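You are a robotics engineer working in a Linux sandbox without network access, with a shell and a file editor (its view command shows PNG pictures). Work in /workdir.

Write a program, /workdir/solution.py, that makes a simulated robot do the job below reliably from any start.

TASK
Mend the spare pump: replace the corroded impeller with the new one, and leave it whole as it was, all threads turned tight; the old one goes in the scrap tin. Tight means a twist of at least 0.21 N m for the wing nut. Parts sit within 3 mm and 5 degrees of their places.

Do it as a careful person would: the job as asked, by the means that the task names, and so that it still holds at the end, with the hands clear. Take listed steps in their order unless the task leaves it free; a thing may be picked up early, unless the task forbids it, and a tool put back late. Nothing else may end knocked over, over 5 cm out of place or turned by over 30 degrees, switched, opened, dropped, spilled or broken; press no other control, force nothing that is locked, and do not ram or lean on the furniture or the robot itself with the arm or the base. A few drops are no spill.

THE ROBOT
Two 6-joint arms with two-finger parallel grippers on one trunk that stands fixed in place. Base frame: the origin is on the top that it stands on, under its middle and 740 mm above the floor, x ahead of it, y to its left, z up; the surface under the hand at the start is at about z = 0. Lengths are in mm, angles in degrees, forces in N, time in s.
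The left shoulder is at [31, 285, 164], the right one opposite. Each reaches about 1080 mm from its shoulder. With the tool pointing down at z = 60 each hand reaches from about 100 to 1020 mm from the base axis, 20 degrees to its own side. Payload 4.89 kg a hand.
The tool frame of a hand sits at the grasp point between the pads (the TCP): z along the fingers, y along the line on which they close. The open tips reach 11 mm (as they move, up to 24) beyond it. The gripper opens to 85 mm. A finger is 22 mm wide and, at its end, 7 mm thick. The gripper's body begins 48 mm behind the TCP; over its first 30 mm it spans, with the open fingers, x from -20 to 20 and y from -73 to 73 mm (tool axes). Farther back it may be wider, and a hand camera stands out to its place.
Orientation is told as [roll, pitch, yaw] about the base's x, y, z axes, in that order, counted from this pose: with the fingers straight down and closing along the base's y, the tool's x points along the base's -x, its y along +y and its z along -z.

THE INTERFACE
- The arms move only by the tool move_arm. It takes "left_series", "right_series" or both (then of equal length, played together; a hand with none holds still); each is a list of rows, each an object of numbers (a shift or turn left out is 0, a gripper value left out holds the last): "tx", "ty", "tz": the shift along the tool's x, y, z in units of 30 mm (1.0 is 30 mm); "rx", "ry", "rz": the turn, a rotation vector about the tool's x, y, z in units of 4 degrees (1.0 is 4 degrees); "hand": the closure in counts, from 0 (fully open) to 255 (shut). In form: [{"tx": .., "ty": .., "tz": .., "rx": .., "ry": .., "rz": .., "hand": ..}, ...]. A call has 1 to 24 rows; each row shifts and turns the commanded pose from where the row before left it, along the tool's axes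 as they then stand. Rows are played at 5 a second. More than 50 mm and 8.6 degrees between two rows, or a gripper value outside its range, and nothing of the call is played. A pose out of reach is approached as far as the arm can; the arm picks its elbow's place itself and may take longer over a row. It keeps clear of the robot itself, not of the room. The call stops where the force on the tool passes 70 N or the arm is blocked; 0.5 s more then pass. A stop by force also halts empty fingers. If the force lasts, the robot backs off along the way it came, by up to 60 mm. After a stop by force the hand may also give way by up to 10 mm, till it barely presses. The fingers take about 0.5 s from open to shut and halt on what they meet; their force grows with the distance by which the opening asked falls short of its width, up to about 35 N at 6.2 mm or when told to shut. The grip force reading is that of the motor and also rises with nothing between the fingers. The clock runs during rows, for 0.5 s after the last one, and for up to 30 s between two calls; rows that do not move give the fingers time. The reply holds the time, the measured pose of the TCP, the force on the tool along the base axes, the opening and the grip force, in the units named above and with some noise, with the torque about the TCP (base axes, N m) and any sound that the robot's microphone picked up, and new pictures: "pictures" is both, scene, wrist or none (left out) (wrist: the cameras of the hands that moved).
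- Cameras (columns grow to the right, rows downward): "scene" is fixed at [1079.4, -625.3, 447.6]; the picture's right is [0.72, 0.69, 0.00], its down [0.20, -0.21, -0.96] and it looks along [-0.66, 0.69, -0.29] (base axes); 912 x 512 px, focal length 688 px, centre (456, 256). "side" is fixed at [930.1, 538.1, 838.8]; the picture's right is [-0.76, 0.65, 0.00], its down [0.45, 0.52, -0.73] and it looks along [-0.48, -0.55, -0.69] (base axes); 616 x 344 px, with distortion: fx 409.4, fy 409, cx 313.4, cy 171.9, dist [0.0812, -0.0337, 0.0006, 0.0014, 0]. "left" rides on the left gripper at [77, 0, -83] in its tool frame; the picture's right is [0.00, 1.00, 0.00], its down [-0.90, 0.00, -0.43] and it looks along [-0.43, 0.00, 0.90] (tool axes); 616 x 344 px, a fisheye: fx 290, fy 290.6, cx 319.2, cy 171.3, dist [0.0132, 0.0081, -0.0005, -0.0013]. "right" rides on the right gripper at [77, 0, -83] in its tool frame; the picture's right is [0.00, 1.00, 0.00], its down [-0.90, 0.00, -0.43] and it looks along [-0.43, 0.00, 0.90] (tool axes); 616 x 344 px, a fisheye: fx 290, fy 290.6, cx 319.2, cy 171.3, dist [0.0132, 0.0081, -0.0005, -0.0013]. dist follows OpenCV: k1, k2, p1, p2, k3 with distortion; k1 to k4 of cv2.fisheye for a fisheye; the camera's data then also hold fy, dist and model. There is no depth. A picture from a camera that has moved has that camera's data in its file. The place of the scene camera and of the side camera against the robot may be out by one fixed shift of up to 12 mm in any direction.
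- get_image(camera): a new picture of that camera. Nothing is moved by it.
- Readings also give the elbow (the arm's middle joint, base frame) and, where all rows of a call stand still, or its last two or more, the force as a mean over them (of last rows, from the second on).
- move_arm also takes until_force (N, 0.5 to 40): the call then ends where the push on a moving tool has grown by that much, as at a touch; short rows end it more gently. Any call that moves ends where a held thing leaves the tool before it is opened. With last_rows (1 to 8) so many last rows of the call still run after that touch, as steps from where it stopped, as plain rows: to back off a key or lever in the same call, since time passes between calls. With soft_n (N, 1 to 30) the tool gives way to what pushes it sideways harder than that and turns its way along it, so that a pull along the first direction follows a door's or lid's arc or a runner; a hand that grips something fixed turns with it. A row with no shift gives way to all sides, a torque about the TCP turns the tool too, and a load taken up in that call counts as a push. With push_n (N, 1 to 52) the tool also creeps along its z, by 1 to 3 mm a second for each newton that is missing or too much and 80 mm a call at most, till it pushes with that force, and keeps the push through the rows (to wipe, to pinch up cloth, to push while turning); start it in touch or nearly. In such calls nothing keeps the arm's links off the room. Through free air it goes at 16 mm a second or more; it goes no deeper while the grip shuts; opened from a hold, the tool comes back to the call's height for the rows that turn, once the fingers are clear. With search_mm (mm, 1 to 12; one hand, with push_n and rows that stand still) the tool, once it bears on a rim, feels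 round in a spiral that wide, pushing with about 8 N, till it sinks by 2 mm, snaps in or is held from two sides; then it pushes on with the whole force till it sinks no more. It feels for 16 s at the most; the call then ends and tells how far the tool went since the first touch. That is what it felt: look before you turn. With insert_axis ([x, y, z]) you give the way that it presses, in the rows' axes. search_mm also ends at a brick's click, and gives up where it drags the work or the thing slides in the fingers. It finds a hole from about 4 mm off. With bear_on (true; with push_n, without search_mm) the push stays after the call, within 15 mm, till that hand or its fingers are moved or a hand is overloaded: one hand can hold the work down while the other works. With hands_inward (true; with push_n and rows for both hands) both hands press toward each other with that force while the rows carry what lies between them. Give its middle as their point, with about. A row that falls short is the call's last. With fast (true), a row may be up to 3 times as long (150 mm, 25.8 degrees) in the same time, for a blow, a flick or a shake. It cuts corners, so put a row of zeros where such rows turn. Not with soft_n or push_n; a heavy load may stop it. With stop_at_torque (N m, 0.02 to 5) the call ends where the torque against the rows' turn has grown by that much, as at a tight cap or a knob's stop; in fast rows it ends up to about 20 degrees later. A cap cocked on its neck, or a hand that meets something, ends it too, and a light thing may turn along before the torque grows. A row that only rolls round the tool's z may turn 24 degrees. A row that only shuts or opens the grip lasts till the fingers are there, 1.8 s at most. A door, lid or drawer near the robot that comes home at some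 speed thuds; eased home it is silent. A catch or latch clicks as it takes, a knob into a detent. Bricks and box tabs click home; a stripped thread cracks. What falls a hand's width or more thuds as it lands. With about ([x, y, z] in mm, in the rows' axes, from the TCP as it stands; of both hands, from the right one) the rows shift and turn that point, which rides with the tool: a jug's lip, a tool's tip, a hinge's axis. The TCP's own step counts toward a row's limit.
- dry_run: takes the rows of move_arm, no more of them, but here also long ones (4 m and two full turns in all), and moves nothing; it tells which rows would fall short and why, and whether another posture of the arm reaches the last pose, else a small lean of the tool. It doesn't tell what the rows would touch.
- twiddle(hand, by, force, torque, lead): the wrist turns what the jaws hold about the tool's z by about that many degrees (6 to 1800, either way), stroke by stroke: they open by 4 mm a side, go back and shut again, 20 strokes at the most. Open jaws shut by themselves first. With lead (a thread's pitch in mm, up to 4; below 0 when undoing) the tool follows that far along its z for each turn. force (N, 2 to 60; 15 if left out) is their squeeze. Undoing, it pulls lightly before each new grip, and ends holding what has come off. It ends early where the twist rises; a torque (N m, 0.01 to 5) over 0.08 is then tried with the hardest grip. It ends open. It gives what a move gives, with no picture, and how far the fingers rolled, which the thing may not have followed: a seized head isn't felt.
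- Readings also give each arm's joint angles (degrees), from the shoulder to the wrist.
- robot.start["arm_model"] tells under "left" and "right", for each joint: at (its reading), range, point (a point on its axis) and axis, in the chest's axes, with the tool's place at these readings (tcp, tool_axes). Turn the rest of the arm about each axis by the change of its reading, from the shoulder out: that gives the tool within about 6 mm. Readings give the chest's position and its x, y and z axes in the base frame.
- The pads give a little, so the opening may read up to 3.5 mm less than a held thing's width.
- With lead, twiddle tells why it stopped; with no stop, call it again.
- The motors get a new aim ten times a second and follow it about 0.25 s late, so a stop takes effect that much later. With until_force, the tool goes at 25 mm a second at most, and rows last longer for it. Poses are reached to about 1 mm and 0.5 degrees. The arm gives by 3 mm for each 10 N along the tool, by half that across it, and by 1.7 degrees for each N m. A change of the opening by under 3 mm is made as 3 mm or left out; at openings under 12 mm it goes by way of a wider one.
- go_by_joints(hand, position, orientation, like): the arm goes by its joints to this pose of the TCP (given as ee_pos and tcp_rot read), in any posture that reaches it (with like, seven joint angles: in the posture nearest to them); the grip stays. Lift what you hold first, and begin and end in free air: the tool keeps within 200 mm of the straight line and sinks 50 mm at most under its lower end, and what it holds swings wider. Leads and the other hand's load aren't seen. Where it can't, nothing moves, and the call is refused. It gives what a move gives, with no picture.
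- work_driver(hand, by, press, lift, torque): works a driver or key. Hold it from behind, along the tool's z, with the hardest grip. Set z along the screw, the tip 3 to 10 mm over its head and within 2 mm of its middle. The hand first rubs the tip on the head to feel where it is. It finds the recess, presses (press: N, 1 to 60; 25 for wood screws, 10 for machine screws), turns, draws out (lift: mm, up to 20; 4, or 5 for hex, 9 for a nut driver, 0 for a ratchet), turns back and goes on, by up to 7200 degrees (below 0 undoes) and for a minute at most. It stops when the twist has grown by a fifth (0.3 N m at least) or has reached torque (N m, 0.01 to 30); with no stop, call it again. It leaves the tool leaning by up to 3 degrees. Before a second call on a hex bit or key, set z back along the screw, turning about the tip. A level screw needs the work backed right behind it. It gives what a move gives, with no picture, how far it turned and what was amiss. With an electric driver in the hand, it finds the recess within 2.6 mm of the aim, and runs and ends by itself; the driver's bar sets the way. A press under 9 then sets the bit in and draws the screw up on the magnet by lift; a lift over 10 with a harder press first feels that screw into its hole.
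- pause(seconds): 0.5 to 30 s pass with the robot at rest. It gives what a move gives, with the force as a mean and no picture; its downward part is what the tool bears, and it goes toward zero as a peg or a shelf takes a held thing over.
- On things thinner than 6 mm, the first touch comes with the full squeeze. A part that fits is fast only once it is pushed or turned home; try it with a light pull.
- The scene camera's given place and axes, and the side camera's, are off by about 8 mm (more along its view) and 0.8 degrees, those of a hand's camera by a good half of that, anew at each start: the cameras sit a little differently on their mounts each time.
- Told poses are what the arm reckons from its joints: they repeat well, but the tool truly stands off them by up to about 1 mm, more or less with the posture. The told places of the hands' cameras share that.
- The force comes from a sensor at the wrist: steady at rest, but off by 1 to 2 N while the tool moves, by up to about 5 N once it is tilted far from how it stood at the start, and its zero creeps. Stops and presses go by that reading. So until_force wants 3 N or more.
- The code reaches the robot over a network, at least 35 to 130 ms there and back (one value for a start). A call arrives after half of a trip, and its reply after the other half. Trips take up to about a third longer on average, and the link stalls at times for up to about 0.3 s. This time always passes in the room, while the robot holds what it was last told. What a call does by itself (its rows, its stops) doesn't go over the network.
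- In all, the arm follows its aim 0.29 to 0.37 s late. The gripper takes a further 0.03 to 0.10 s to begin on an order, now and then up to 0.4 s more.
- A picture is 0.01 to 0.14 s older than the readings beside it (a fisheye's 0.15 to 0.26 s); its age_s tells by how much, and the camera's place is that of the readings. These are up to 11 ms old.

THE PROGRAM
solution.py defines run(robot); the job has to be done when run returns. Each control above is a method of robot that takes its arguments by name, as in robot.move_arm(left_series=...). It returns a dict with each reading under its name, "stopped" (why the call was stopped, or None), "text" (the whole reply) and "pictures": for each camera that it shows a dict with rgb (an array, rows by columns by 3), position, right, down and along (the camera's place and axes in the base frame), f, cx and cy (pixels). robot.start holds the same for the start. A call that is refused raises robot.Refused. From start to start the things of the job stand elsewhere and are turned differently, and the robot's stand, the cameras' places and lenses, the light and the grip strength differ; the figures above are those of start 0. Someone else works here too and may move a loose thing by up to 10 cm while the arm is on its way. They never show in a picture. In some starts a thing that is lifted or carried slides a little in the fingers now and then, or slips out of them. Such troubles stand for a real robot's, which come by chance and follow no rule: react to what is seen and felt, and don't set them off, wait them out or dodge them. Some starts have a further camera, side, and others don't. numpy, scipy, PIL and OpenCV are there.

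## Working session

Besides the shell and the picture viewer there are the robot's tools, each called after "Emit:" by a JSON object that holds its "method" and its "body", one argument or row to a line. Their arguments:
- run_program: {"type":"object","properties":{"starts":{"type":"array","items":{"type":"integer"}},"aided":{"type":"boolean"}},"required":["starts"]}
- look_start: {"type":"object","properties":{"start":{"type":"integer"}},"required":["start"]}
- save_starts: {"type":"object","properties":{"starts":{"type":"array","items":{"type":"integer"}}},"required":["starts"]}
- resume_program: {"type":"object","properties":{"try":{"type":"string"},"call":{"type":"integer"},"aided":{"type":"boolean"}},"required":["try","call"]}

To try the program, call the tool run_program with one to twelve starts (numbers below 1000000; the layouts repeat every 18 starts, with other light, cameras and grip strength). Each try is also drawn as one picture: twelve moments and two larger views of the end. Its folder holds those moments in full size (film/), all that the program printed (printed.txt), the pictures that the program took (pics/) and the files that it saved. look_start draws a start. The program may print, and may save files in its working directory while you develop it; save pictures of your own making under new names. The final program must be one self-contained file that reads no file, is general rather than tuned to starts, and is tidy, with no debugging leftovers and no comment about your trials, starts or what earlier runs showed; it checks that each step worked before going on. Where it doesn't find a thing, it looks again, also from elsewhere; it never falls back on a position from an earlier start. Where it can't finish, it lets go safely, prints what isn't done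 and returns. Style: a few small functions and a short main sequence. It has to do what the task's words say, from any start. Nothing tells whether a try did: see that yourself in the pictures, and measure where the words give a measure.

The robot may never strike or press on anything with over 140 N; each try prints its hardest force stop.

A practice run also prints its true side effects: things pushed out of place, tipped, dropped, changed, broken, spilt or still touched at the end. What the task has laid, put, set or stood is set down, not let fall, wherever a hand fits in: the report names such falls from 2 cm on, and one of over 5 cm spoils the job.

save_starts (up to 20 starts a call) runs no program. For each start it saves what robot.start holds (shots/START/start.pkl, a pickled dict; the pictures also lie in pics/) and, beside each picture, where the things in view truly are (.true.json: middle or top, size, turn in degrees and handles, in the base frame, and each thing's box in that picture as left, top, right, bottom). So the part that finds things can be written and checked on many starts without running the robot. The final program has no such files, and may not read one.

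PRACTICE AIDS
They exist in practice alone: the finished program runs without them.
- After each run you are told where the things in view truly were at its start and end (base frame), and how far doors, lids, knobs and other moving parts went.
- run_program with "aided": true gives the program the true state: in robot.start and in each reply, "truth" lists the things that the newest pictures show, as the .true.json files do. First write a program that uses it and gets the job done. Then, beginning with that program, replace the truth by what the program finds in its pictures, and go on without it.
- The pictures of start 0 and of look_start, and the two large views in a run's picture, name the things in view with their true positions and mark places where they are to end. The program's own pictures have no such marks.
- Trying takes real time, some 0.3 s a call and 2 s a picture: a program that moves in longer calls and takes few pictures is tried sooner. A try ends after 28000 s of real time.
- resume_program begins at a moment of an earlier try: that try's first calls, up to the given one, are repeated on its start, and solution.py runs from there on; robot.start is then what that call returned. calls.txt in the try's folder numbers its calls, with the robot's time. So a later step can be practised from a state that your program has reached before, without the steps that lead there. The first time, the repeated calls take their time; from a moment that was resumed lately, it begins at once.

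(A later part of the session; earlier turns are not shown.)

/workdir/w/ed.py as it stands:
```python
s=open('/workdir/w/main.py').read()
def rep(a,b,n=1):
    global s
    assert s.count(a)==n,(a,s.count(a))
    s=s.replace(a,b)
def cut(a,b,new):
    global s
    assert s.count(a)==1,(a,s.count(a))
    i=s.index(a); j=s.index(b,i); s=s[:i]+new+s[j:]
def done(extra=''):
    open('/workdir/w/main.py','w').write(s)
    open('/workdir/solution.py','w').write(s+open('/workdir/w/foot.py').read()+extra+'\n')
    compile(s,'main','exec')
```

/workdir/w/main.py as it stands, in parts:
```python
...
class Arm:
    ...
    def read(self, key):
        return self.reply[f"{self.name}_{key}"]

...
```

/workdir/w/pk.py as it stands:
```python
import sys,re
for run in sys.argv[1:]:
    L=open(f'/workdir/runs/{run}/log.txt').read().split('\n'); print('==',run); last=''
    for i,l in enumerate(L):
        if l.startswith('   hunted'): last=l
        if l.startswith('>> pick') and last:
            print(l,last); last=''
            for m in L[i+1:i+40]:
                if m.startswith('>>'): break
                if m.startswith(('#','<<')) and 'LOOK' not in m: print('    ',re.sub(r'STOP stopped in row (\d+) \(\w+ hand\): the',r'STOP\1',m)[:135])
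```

```bash
cd /workdir/w; python3 - <<'E'
import ast,re,collections
src=open('main.py').read(); t=ast.parse(src)
names=[n.name for n in ast.walk(t) if isinstance(n,(ast.FunctionDef,ast.ClassDef))]
names+=[x.id for n in t.body if isinstance(n,ast.Assign) for x in ast.walk(n.targets[0]) if isinstance(x,ast.Name)]
names+=[a.asname or a.name for n in t.body if isinstance(n,(ast.Import,ast.ImportFrom)) for a in n.names]
print('used once:',[n for n in set(names) if len(re.findall(r'\b'+n+r'\b',src))<2])
L=sorted(((n.end_lineno-n.lineno+1,n.name) for n in ast.walk(t) if isinstance(n,ast.FunctionDef)),reverse=True)
print(len(L),L[:10]); print('no doc:',[n.name for n in ast.walk(t) if isinstance(n,(ast.FunctionDef,ast.ClassDef)) and not ast.get_docstring(n)])
E
```

```text
used once: ['run']
118 [(23, 'refine'), (23, 'go'), (22, 'screw_on'), (18, 'unscrew'), (18, 'sweep'), (18, 'patches'), (18, '__init__'), (18, '__init__'), (17, 'lower'), (17, 'free_place')]
no doc: ['frame', 'apply', 'wrap', 'yaw_of', 'tilt_of', 'lattice', 'rod', 'at_studs', 'box', 'Thing', 'Part', 'sample', 'showing', 'quality', 'spun', 'best_fit', 'aim_of', 'shifted', 'rows_between', 'count_rows', 'Arm', 'travel', 'refit', 'take_off', 'survey', 'open_pump', 'scrap_old_impeller', 'fit_new_impeller', 'close_pump', 'run', '__init__', 'lowest', 'encloses', '__init__', 'camera', 'project', 'moved', 'misses', '__init__', 'read', 'pose', 'width', 'push', 'measured', 'roll_for', 'reaches', 'look', 'past_load', '__init__', 'others', 'by_pump', 'is_home', 'in_tin', 'fault', 'radius', 'pose', 'goal']
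```

```bash
cd /workdir/w; python3 -c "
from ed import *
done('_DROP.update(cover=0.6, impeller=0.7, edge=0.5, most=1, seed=11)')"
```

```text
(no output)
```

Emit:
{"method": "run_program", "body": {
  "starts": [11,13,15,0,1,2,4,6],
  "aided": true
}}

```text
start 11: the program ran to its end; ended at 438 s after 193 calls; force stops 0; side effects: none; picture: runs/030_start11/film.png
truly, at the start (base frame, mm): pump motor middle [455.0, 34.0, 71.0], turned 39.0 degrees; new impeller middle [544.0, 311.0, 19.0], turned 18.0 degrees; pump cover middle [455.0, 33.0, 138.0], turned 39.0 degrees; wing nut middle [502.0, 71.0, 139.0], turned 39.0 degrees; wing nut middle [409.0, -4.0, 139.0], turned 39.0 degrees; spare scrap top [264.0, -116.0, 4.0], turned 82.0 degrees; spare pump leaflet middle [268.0, 314.0, 133.0], turned 41.0 degrees; pump board middle [626.0, 248.0, 5.0], turned 40.0 degrees
truly, at the end (base frame, mm): pump motor middle [455.0, 34.0, 71.0], turned 39.0 degrees; new impeller middle [544.0, 311.0, 19.0], turned 18.0 degrees; pump cover middle [696.0, 110.0, 32.0], turned 168.0 degrees; shaft retainer middle [455.0, 34.0, 140.0], turned 39.0 degrees; wing nut middle [478.0, 253.0, 20.0], turned -156.0 degrees; wing nut middle [517.0, 207.0, 20.0], turned -147.0 degrees; corroded impeller middle [455.0, 34.0, 122.0], turned 39.0 degrees; spare scrap top [264.0, -116.0, 4.0], turned 82.0 degrees
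Again: the cover slipped out.
Again: the cover slipped out.
Stopped: the left arm can't get to [601. 157.  72.]. Not done: open pump, scrap old impeller, fit new impeller, close pump.

start 13: the program ran to its end; ended at 1063 s after 521 calls; force stops 0; side effects: none; picture: runs/030_start13/film.png
truly, at the start (base frame, mm): pump motor middle [526.0, -82.0, 71.0], turned 77.0 degrees; new impeller middle [566.0, 185.0, 19.0], turned 109.0 degrees; pump cover middle [527.0, -82.0, 138.0], turned 77.0 degrees; wing nut middle [540.0, -24.0, 139.0], turned 77.0 degrees; wing nut middle [513.0, -141.0, 139.0], turned 77.0 degrees; spare scrap top [610.0, -326.0, 4.0], turned 110.0 degrees; spare pump leaflet middle [268.0, 23.0, 133.0], turned 79.0 degrees; scrap tin middle [610.0, -326.0, 16.0], turned 110.0 degrees
truly, at the end (base frame, mm): pump motor middle [526.0, -82.0, 71.0], turned 77.0 degrees; new impeller middle [526.0, -81.0, 122.0], turned 177.0 degrees; pump cover middle [526.0, -82.0, 138.0], turned 77.0 degrees; wing nut middle [540.0, -24.0, 139.0], turned 21.0 degrees; wing nut middle [513.0, -141.0, 139.0], turned -167.0 degrees; corroded impeller middle [608.0, -326.0, 14.0], turned 57.0 degrees; spare scrap top [610.0, -326.0, 4.0], turned 110.0 degrees
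Again: the cover slipped out.
Again: the new impeller slipped out.
Again: the hand met something on its way.
Again: the hand met something on its way.
Again: the hand met something on its way.
Again: the new impeller slid in the fingers.
A wing nut is tight at 0.48 N m.
A wing nut is tight at 0.50 N m.
The pump is mended.

start 15: the program ran to its end; ended at 874 s after 429 calls; force stops 0; side effects: none; picture: runs/030_start15/film.png
truly, at the start (base frame, mm): pump motor middle [586.0, -40.0, 71.0], turned 128.0 degrees; new impeller middle [549.0, 277.0, 19.0], turned -7.0 degrees; pump cover middle [586.0, -39.0, 138.0], turned 128.0 degrees; wing nut middle [549.0, 8.0, 139.0], turned 128.0 degrees; wing nut middle [622.0, -87.0, 139.0], turned 128.0 degrees; spare scrap top [500.0, -289.0, 4.0], turned 71.0 degrees; scrap tin middle [500.0, -289.0, 16.0], turned 71.0 degrees; pump board middle [524.0, 293.0, 5.0], turned 81.0 degrees; spare pump leaflet middle [214.0, 87.0, 133.0], turned 97.0 degrees
truly, at the end (base frame, mm): pump motor middle [585.0, -39.0, 71.0], turned 128.0 degrees; new impeller middle [585.0, -39.0, 122.0], turned -44.0 degrees; pump cover middle [585.0, -40.0, 138.0], turned -52.0 degrees; wing nut middle [548.0, 8.0, 139.0], turned 27.0 degrees; wing nut middle [621.0, -87.0, 139.0], turned 23.0 degrees; corroded impeller middle [501.0, -289.0, 14.0], turned 106.0 degrees; spare scrap top [500.0, -289.0, 4.0], turned 71.0 degrees
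Again: the cover slipped out.
A wing nut is tight at 0.48 N m.
A wing nut is tight at 0.50 N m.
The pump is mended.

start 0: the program ran to its end; ended at 775 s after 397 calls; force stops 0; side effects: spare worn was dropped, not set down; picture: runs/030_start0/film.png
truly, at the start (base frame, mm): pump motor middle [492.0, 8.0, 71.0], turned 50.0 degrees; new impeller middle [387.0, 359.0, 19.0], turned 80.0 degrees; pump cover middle [493.0, 7.0, 138.0], turned 50.0 degrees; wing nut middle [531.0, 53.0, 139.0], turned 50.0 degrees; wing nut middle [454.0, -38.0, 139.0], turned 50.0 degrees; spare scrap top [437.0, -239.0, 4.0], turned 106.0 degrees; pump board middle [461.0, 365.0, 5.0], turned 91.0 degrees; scrap tin middle [437.0, -239.0, 16.0], turned 106.0 degrees
truly, at the end (base frame, mm): pump motor middle [492.0, 7.0, 71.0], turned 50.0 degrees; new impeller middle [492.0, 8.0, 122.0], turned 14.0 degrees; pump cover middle [493.0, 7.0, 138.0], turned 50.0 degrees; wing nut middle [531.0, 53.0, 139.0], turned -150.0 degrees; wing nut middle [454.0, -38.0, 139.0], turned -161.0 degrees; corroded impeller middle [452.0, -244.0, 14.0], turned 27.0 degrees; spare scrap top [437.0, -239.0, 4.0], turned 106.0 degrees
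Again: the corroded impeller slipped out.
Again: the new impeller slipped out.
A wing nut is tight at 0.46 N m.
A wing nut is tight at 0.48 N m.
The pump is mended.

start 1: the program ran to its end; ended at 385 s after 174 calls; force stops 0; side effects: spare leaflet is still touched; picture: runs/030_start1/film.png
truly, at the start (base frame, mm): pump motor middle [412.0, 15.0, 71.0], turned 123.0 degrees; new impeller middle [554.0, 224.0, 19.0], turned -8.0 degrees; pump cover middle [413.0, 15.0, 138.0], turned 123.0 degrees; wing nut middle [380.0, 65.0, 139.0], turned 123.0 degrees; wing nut middle [445.0, -35.0, 139.0], turned 123.0 degrees; spare scrap top [497.0, -213.0, 4.0], turned 101.0 degrees; scrap tin middle [497.0, -213.0, 16.0], turned 101.0 degrees; spare pump leaflet middle [181.0, 115.0, 133.0], turned 92.0 degrees; pump board middle [503.0, 343.0, 5.0], turned 90.0 degrees
truly, at the end (base frame, mm): pump motor middle [415.0, 14.0, 71.0], turned 123.0 degrees; new impeller middle [558.0, 225.0, 19.0], turned -7.0 degrees; pump cover middle [489.0, 120.0, 23.0], turned -149.0 degrees; shaft retainer middle [415.0, 14.0, 140.0], turned 123.0 degrees; wing nut middle [387.0, 230.0, 20.0], turned -47.0 degrees; wing nut middle [387.0, 287.0, 20.0], turned -58.0 degrees; corroded impeller middle [415.0, 14.0, 122.0], turned 123.0 degrees; spare scrap top [497.0, -213.0, 4.0], turned 101.0 degrees; pump board middle [506.0, 343.0, 5.0], turned 90.0 degrees
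Again: the cover slipped out.
Stopped: the left arm can't get to [589. 152.  61.]. Not done: open pump, scrap old impeller, fit new impeller, close pump.

start 2: the program ran to its end; ended at 1087 s after 526 calls; force stops 0; side effects: none; picture: runs/030_start2/film.png
truly, at the start (base frame, mm): pump motor middle [546.0, 64.0, 71.0], turned 117.0 degrees; new impeller middle [552.0, 355.0, 19.0], turned 87.0 degrees; pump cover middle [546.0, 65.0, 138.0], turned 117.0 degrees; wing nut middle [519.0, 118.0, 139.0], turned 117.0 degrees; wing nut middle [574.0, 11.0, 139.0], turned 117.0 degrees; spare scrap top [544.0, -163.0, 4.0], turned 93.0 degrees; scrap tin middle [544.0, -163.0, 16.0], turned 93.0 degrees; pump board middle [537.0, 371.0, 5.0], turned 89.0 degrees
truly, at the end (base frame, mm): pump motor middle [545.0, 65.0, 71.0], turned 118.0 degrees; new impeller middle [545.0, 66.0, 122.0], turned 67.0 degrees; pump cover middle [546.0, 65.0, 138.0], turned 118.0 degrees; wing nut middle [517.0, 118.0, 139.0], turned 31.0 degrees; wing nut middle [573.0, 12.0, 139.0], turned 27.0 degrees; corroded impeller middle [549.0, -185.0, 14.0], turned 100.0 degrees; spare scrap top [548.0, -198.0, 4.0], turned 82.0 degrees
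Again: the corroded impeller slipped out.
Again: the new impeller slipped out.
Again: the hand met something on its way.
Again: the hand met something on its way.
Again: the hand met something on its way.
Again: the hand met something on its way.
A wing nut is tight at 0.48 N m.
A wing nut is tight at 0.57 N m.
The pump is mended.

start 4: the program ran to its end; ended at 541 s after 225 calls; force stops 0; side effects: spare leaflet is still touched; picture: runs/030_start4/film.png
truly, at the start (base frame, mm): pump motor middle [511.0, -32.0, 71.0], turned 57.0 degrees; new impeller middle [509.0, 189.0, 19.0], turned 40.0 degrees; pump cover middle [511.0, -32.0, 138.0], turned 57.0 degrees; wing nut middle [544.0, 19.0, 139.0], turned 57.0 degrees; wing nut middle [478.0, -82.0, 139.0], turned 57.0 degrees; spare scrap top [564.0, -277.0, 4.0], turned 108.0 degrees; pump board middle [522.0, 269.0, 5.0], turned 83.0 degrees; scrap tin middle [564.0, -277.0, 16.0], turned 108.0 degrees
truly, at the end (base frame, mm): pump motor middle [511.0, -31.0, 71.0], turned 57.0 degrees; new impeller middle [509.0, 189.0, 19.0], turned 40.0 degrees; pump cover middle [553.0, 87.0, 16.0], turned -171.0 degrees; shaft retainer middle [511.0, -32.0, 140.0], turned 57.0 degrees; wing nut middle [370.0, 182.0, 20.0], turned -86.0 degrees; wing nut middle [394.0, 229.0, 20.0], turned -144.0 degrees; corroded impeller middle [511.0, -32.0, 122.0], turned 57.0 degrees; spare scrap top [564.0, -277.0, 4.0], turned 108.0 degrees; pump board middle [523.0, 270.0, 5.0], turned 83.0 degrees
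Again: the cover slipped out.
Again: the cover slipped out.
Stopped: the left arm can't get to [656. 103.  53.]. Not done: open pump, scrap old impeller, fit new impeller, close pump.

start 6: the program ran to its end; ended at 1090 s after 528 calls; force stops 0; side effects: none; picture: runs/030_start6/film.png
truly, at the start (base frame, mm): pump motor middle [558.0, -17.0, 71.0], turned 109.0 degrees; new impeller middle [554.0, 229.0, 19.0], turned -75.0 degrees; pump cover middle [558.0, -17.0, 138.0], turned 109.0 degrees; wing nut middle [539.0, 40.0, 139.0], turned 109.0 degrees; wing nut middle [577.0, -74.0, 139.0], turned 109.0 degrees; spare scrap top [483.0, -210.0, 4.0], turned 86.0 degrees; scrap tin middle [483.0, -210.0, 16.0], turned 86.0 degrees; pump board middle [532.0, 319.0, 5.0], turned 96.0 degrees; spare pump leaflet middle [210.0, -92.0, 133.0], turned 85.0 degrees
truly, at the end (base frame, mm): pump motor middle [557.0, -17.0, 71.0], turned 109.0 degrees; new impeller middle [558.0, -16.0, 122.0], turned 23.0 degrees; pump cover middle [556.0, -17.0, 138.0], turned 109.0 degrees; wing nut middle [538.0, 40.0, 139.0], turned 23.0 degrees; wing nut middle [577.0, -74.0, 139.0], turned 24.0 degrees; corroded impeller middle [479.0, -227.0, 14.0], turned -158.0 degrees; spare scrap top [479.0, -228.0, 4.0], turned 79.0 degrees
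Again: the corroded impeller slipped out.
Again: the new impeller slipped out.
Again: the new impeller slipped out.
Again: the cover slipped out.
A wing nut is tight at 0.52 N m.
A wing nut is tight at 0.54 N m.
The pump is mended.
```

```bash
cd /workdir/w; python3 hs.py '030_*' | cut -c1-170; for s in 11 1 4; do python3 pk.py 030_start$s | cut -c1-170 | tail -22; grep -E "STOP.*(blocked|limit)" ../runs/030_start$s/log.txt | cut -c1-200; done
```

```text
030_start0 32 4 corroded impeller last 465 -167 150 | true ('452 -244 14', 27.0, 0) | got 452 -244 15 y95 t0 | pump 493 7
030_start0 38 4 new impeller last 463 108 171 | true ('479 45 132', 33.0, 0) | got 479 45 132 y-132 t0 | pump 493 7
030_start1 24 4 cover last 413 16 170 | true ('489 120 23', -149.0, 139) | got 489 120 24 y-163 t139 | pump 413 15
030_start11 24 4 cover last 455 33 158 | true ('454 34 138', 39.0, 0) | got 454 34 138 y39 t0 | pump 455 34
030_start11 29 4 cover last 545 104 108 | true ('696 110 32', 168.0, 139) | got 696 109 33 y-24 t139 | pump 455 34
030_start13 24 4 cover last 515 28 170 | true ('513 -33 145', 85.0, 31) | got 513 -34 145 y89 t32 | pump 526 -83
030_start13 41 4 new impeller last 545 38 170 | true ('532 -49 137', 84.0, 19) | got 532 -50 137 y-18 t18 | pump 526 -82
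030_start13 46 4 new impeller last 533 -47 128 | true ('532 -49 137', 84.0, 19) | got 532 -50 137 y-57 t19 | pump 526 -82
030_start13 51 4 new impeller last 533 -47 127 | true ('532 -49 137', 84.0, 19) | got 532 -50 137 y-58 t19 | pump 526 -82
030_start13 56 4 new impeller last 533 -47 127 | true ('532 -49 137', 84.0, 19) | got 532 -50 137 y-44 t19 | pump 526 -82
030_start13 67 4 new impeller last 533 167 9 | true ('532 168 19', -161.0, 0) | got 532 167 19 y30 t0 | pump 526 -82
030_start15 24 4 cover last 586 -39 170 | true ('546 52 16', -122.0, 180) | got 546 52 16 y95 t180 | pump 586 -39
030_start15 29 4 cover last 446 385 67 | true ('443 394 25', -40.0, 0) | got 444 395 25 y140 t0 | pump 586 -39
030_start2 32 4 corroded impeller last 546 64 170 | true ('563 -67 10', 172.0, 180) | got 562 -67 10 y-68 t179 | pump 545 64
030_start2 39 4 corroded impeller last 548 -185 4 | true ('549 -185 14', 100.0, 180) | got 548 -186 14 y-149 t180 | pump 545 64
030_start2 45 4 new impeller last 548 183 170 | true ('607 179 10', 163.0, 180) | got 607 179 10 y-177 t179 | pump 545 64
030_start2 49 4 new impeller last 607 179 20 | true ('607 179 10', 163.0, 180) | got 607 179 10 y147 t180 | pump 545 64
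030_start2 53 4 new impeller last 607 179 20 | true ('607 179 10', 163.0, 180) | got 607 179 10 y57 t179 | pump 545 64
030_start2 57 4 new impeller last 607 180 20 | true ('607 179 10', 163.0, 180) | got 607 179 10 y-108 t180 | pump 545 64
030_start2 61 4 new impeller last 607 179 20 | true ('607 179 10', 163.0, 180) | got 608 180 10 y-125 t180 | pump 545 64
030_start2 66 4 new impeller last 595 351 40 | true ('577 365 19', 97.0, 0) | got 577 365 19 y-68 t0 | pump 545 64
030_start4 24 12 cover last 511 -32 170 | true ('425 186 32', -60.0, 139) | got 424 186 33 y107 t139 | pump 511 -31
030_start4 37 4 cover last 390 128 264 | true ('553 87 16', -171.0, 180) | got 552 87 16 y-127 t180 | pump 511 -31
030_start6 32 4 corroded impeller last 559 -17 170 | true ('541 -130 10', -106.0, 180) | got 542 -130 10 y72 t179 | pump 559 -17
030_start6 39 4 corroded impeller last 479 -227 4 | true ('479 -227 14', -158.0, 180) | got 480 -227 14 y-70 t180 | pump 559 -17
030_start6 45 4 new impeller last 556 107 170 | true ('573 168 10', 55.0, 180) | got 573 169 10 y1 t180 | pump 559 -17
030_start6 50 4 new impeller last 582 168 35 | true ('604 173 10', 53.0, 180) | got 603 174 10 y175 t180 | pump 559 -17
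030_start6 55 4 new impeller last 559 286 40 | true ('549 306 19', 50.0, 0) | got 549 306 19 y-138 t0 | pump 559 -17
030_start6 68 4 cover last 518 100 170 | true ('538 42 120', 108.0, 69) | got 538 43 120 y108 t69 | pump 558 -17
030_start6 73 4 cover last 563 272 10 | true ('562 272 25', -177.0, 0) | got 562 273 25 y-177 t0 | pump 558 -17
== 030_start11
>> pick left cover    hunted [454.2 33.5 122.0 y38.9 t0.0]
     #164 375s l 18 p 454.2 33.6 190.7 r 0.2 0.1 -51.2 F 0.0 0.0 0.7 T 0.04 w 60.1 
     #167 377s l 1 p 454.1 33.7 182.2 r 0.2 0.1 -51.2 F 0.3 0.2 0.7 T 0.03 w 60.1 
     #168 378s l 5 p 454.6 33.2 158.2 r 0.2 0.1 -51.2 F 0.3 0.4 0.5 T 0.01 w 60.1 
     #169 380s l 1 p 454.9 33.2 158.4 r -0.2 0.1 -51.2 F -0.7 0.2 3.9 T -0.1 w 37.9 
     #170 382s l 3 p 454.5 33.7 169.4 r -0.1 0.2 -51.2 F 0.4 0.2 -2.7 T 0.0 w 37.9 
     #171 383s l 2 p 454.6 33.5 194.2 r -0.1 0.1 -51.2 F 0.2 0.2 -3.0 T 0.01 w 37.9 
>> pick left cover    hunted [699.3 119.0 44.6 y-23.7 t138.9]
     #187 425s l 12 p 602.4 157.1 88.6 r 49.7 36.0 -149.2 F -2.1 0.2 -0.1 T 0.17 w 36.8 STOP12 arm was blocked (upper arm on somet
     #189 428s l 2 p 604.2 155.7 89.2 r 51.4 37.0 -148.5 F -2.7 0.5 -1.6 T 0.13 w 36.8 STOP2 arm was blocked (upper arm on someth
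     << pick GiveUp: the left arm can't get to [601. 157.  72.]
     << move GiveUp: the left arm can't get to [601. 157.  72.]
     #191 430s r 2 p 337.6 -282.1 581.0 r 0.0 0.2 0.7 F -0.1 0.2 0.0 T 0.0 w 85.3 
     #192 435s l 24 p 422.4 194.2 498.8 r 17.8 -17.5 -79.5 F 0.0 -0.2 -0.4 T 0.03 w 36.8 
     #193 438s l 11 p 297.1 221.0 580.0 r 0.2 -0.1 -14.6 F 0.6 -0.2 0.1 T 0.02 w 36.8 
#187 425s l 12 p 602.4 157.1 88.6 r 49.7 36.0 -149.2 F -2.1 0.2 -0.1 T 0.17 w 36.8 STOP stopped in row 12 (left hand): the arm was blocked (upper arm on somet
#189 428s l 2 p 604.2 155.7 89.2 r 51.4 37.0 -148.5 F -2.7 0.5 -1.6 T 0.13 w 36.8 STOP stopped in row 2 (left hand): the arm was blocked (upper arm on someth
== 030_start1
>> pick left cover    hunted [493.8 110.8 35.6 y-162.9 t139.1]
     #168 372s l 24 p 561.1 124.7 229.8 r 0.1 0.0 9.4 F -0.4 0.2 -0.1 T -0.01 w 85.1 
     #169 377s l 15 p 590.3 150.8 103.6 r 39.0 30.6 67.0 F -1.0 1.7 -1.1 T 0.15 w 37.3 STOP15 arm was blocked (upper arm on somet
     #171 380s l 3 p 589.3 148.7 95.6 r 43.9 33.3 69.3 F -1.2 1.4 -0.5 T 0.12 w 37.3 STOP3 arm was blocked (upper arm on someth
     << pick GiveUp: the left arm can't get to [589. 152.  61.]
     << move GiveUp: the left arm can't get to [589. 152.  61.]
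     #173 382s r 2 p 338.2 -283.8 580.0 r -0.2 0.0 0.6 F 0.0 0.6 -0.3 T -0.01 w 85.1 
     #174 385s l 24 p 589.2 148.2 361.8 r 42.6 32.7 68.5 F -1.2 1.7 -1.0 T 0.16 w 37.3 STOP9 arm was blocked (upper arm on someth
#169 377s l 15 p 590.3 150.8 103.6 r 39.0 30.6 67.0 F -1.0 1.7 -1.1 T 0.15 w 37.3 STOP stopped in row 15 (left hand): the arm was blocked (upper arm on somet
#171 380s l 3 p 589.3 148.7 95.6 r 43.9 33.3 69.3 F -1.2 1.4 -0.5 T 0.12 w 37.3 STOP stopped in row 3 (left hand): the arm was blocked (upper arm on someth
#174 385s l 24 p 589.2 148.2 361.8 r 42.6 32.7 68.5 F -1.2 1.7 -1.0 T 0.16 w 37.3 STOP stopped in row 9 (left hand): the arm was blocked (upper arm on someth
== 030_start4
>> pick left cover    hunted [414.8 182.0 44.6 y107.2 t138.7]
     #194 475s l 19 p 431.4 96.3 329.9 r 0.0 -0.3 -47.1 F -0.4 0.0 -0.1 T -0.02 w 36.8 
     #195 485s l 13 p 432.4 96.0 84.9 r 43.5 17.4 -39.8 F 0.3 0.1 -1.8 T -0.01 w 36.8 
     #198 487s l 1 p 433.2 100.8 79.4 r 43.4 17.4 -40.3 F -0.2 0.0 -1.9 T -0.06 w 36.8 
     #199 489s l 5 p 440.1 117.2 61.9 r 43.4 17.4 -40.3 F 0.2 -0.6 -1.7 T 0.01 w 36.8 
     #200 490s l 1 p 440.1 117.2 62.0 r 43.4 17.4 -40.3 F 0.3 -0.9 -1.5 T 0.0 w 20.9 
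     #201 492s l 4 p 436.5 109.8 70.3 r 43.3 17.3 -40.4 F 0.1 0.1 -3.4 T -0.05 w 20.9 
     #202 493s l 3 p 429.7 93.1 86.8 r 43.1 17.6 -40.4 F -0.1 0.2 -3.5 T -0.05 w 20.9 
>> pick left cover    hunted [552.4 87.1 32.1 y-127.2 t179.6]
     #219 533s l 24 p 655.7 102.9 193.9 r 0.0 0.3 8.5 F -0.7 0.4 0.0 T 0.0 w 37.7 
     #220 535s l 8 p 655.7 102.3 111.7 r -0.5 36.3 8.2 F -0.6 -0.1 1.1 T -0.04 w 37.7 STOP7 arm was blocked (upper arm on someth
     #222 538s l 4 p 656.2 101.3 110.7 r -0.8 38.4 8.0 F -1.0 -0.4 1.3 T -0.06 w 37.7 STOP3 arm was blocked (upper arm on someth
     << pick GiveUp: the left arm can't get to [656. 103.  53.]
     << move GiveUp: the left arm can't get to [656. 103.  53.]
     #224 540s r 2 p 339.8 -287.1 580.6 r -0.2 0.0 -0.3 F -0.2 -0.5 -0.3 T 0.0 w 85.3 
     #225 542s l 18 p 657.4 100.6 302.9 r -1.1 37.5 7.9 F -1.0 0.1 1.3 T -0.01 w 37.7 STOP7 arm was blocked (upper arm on someth
#220 535s l 8 p 655.7 102.3 111.7 r -0.5 36.3 8.2 F -0.6 -0.1 1.1 T -0.04 w 37.7 STOP stopped in row 7 (left hand): the arm was blocked (upper arm on someth
#222 538s l 4 p 656.2 101.3 110.7 r -0.8 38.4 8.0 F -1.0 -0.4 1.3 T -0.06 w 37.7 STOP stopped in row 3 (left hand): the arm was blocked (upper arm on someth
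#225 542s l 18 p 657.4 100.6 302.9 r -1.1 37.5 7.9 F -1.0 0.1 1.3 T -0.01 w 37.7 STOP stopped in row 7 (left hand): the arm was blocked (upper arm on someth
```

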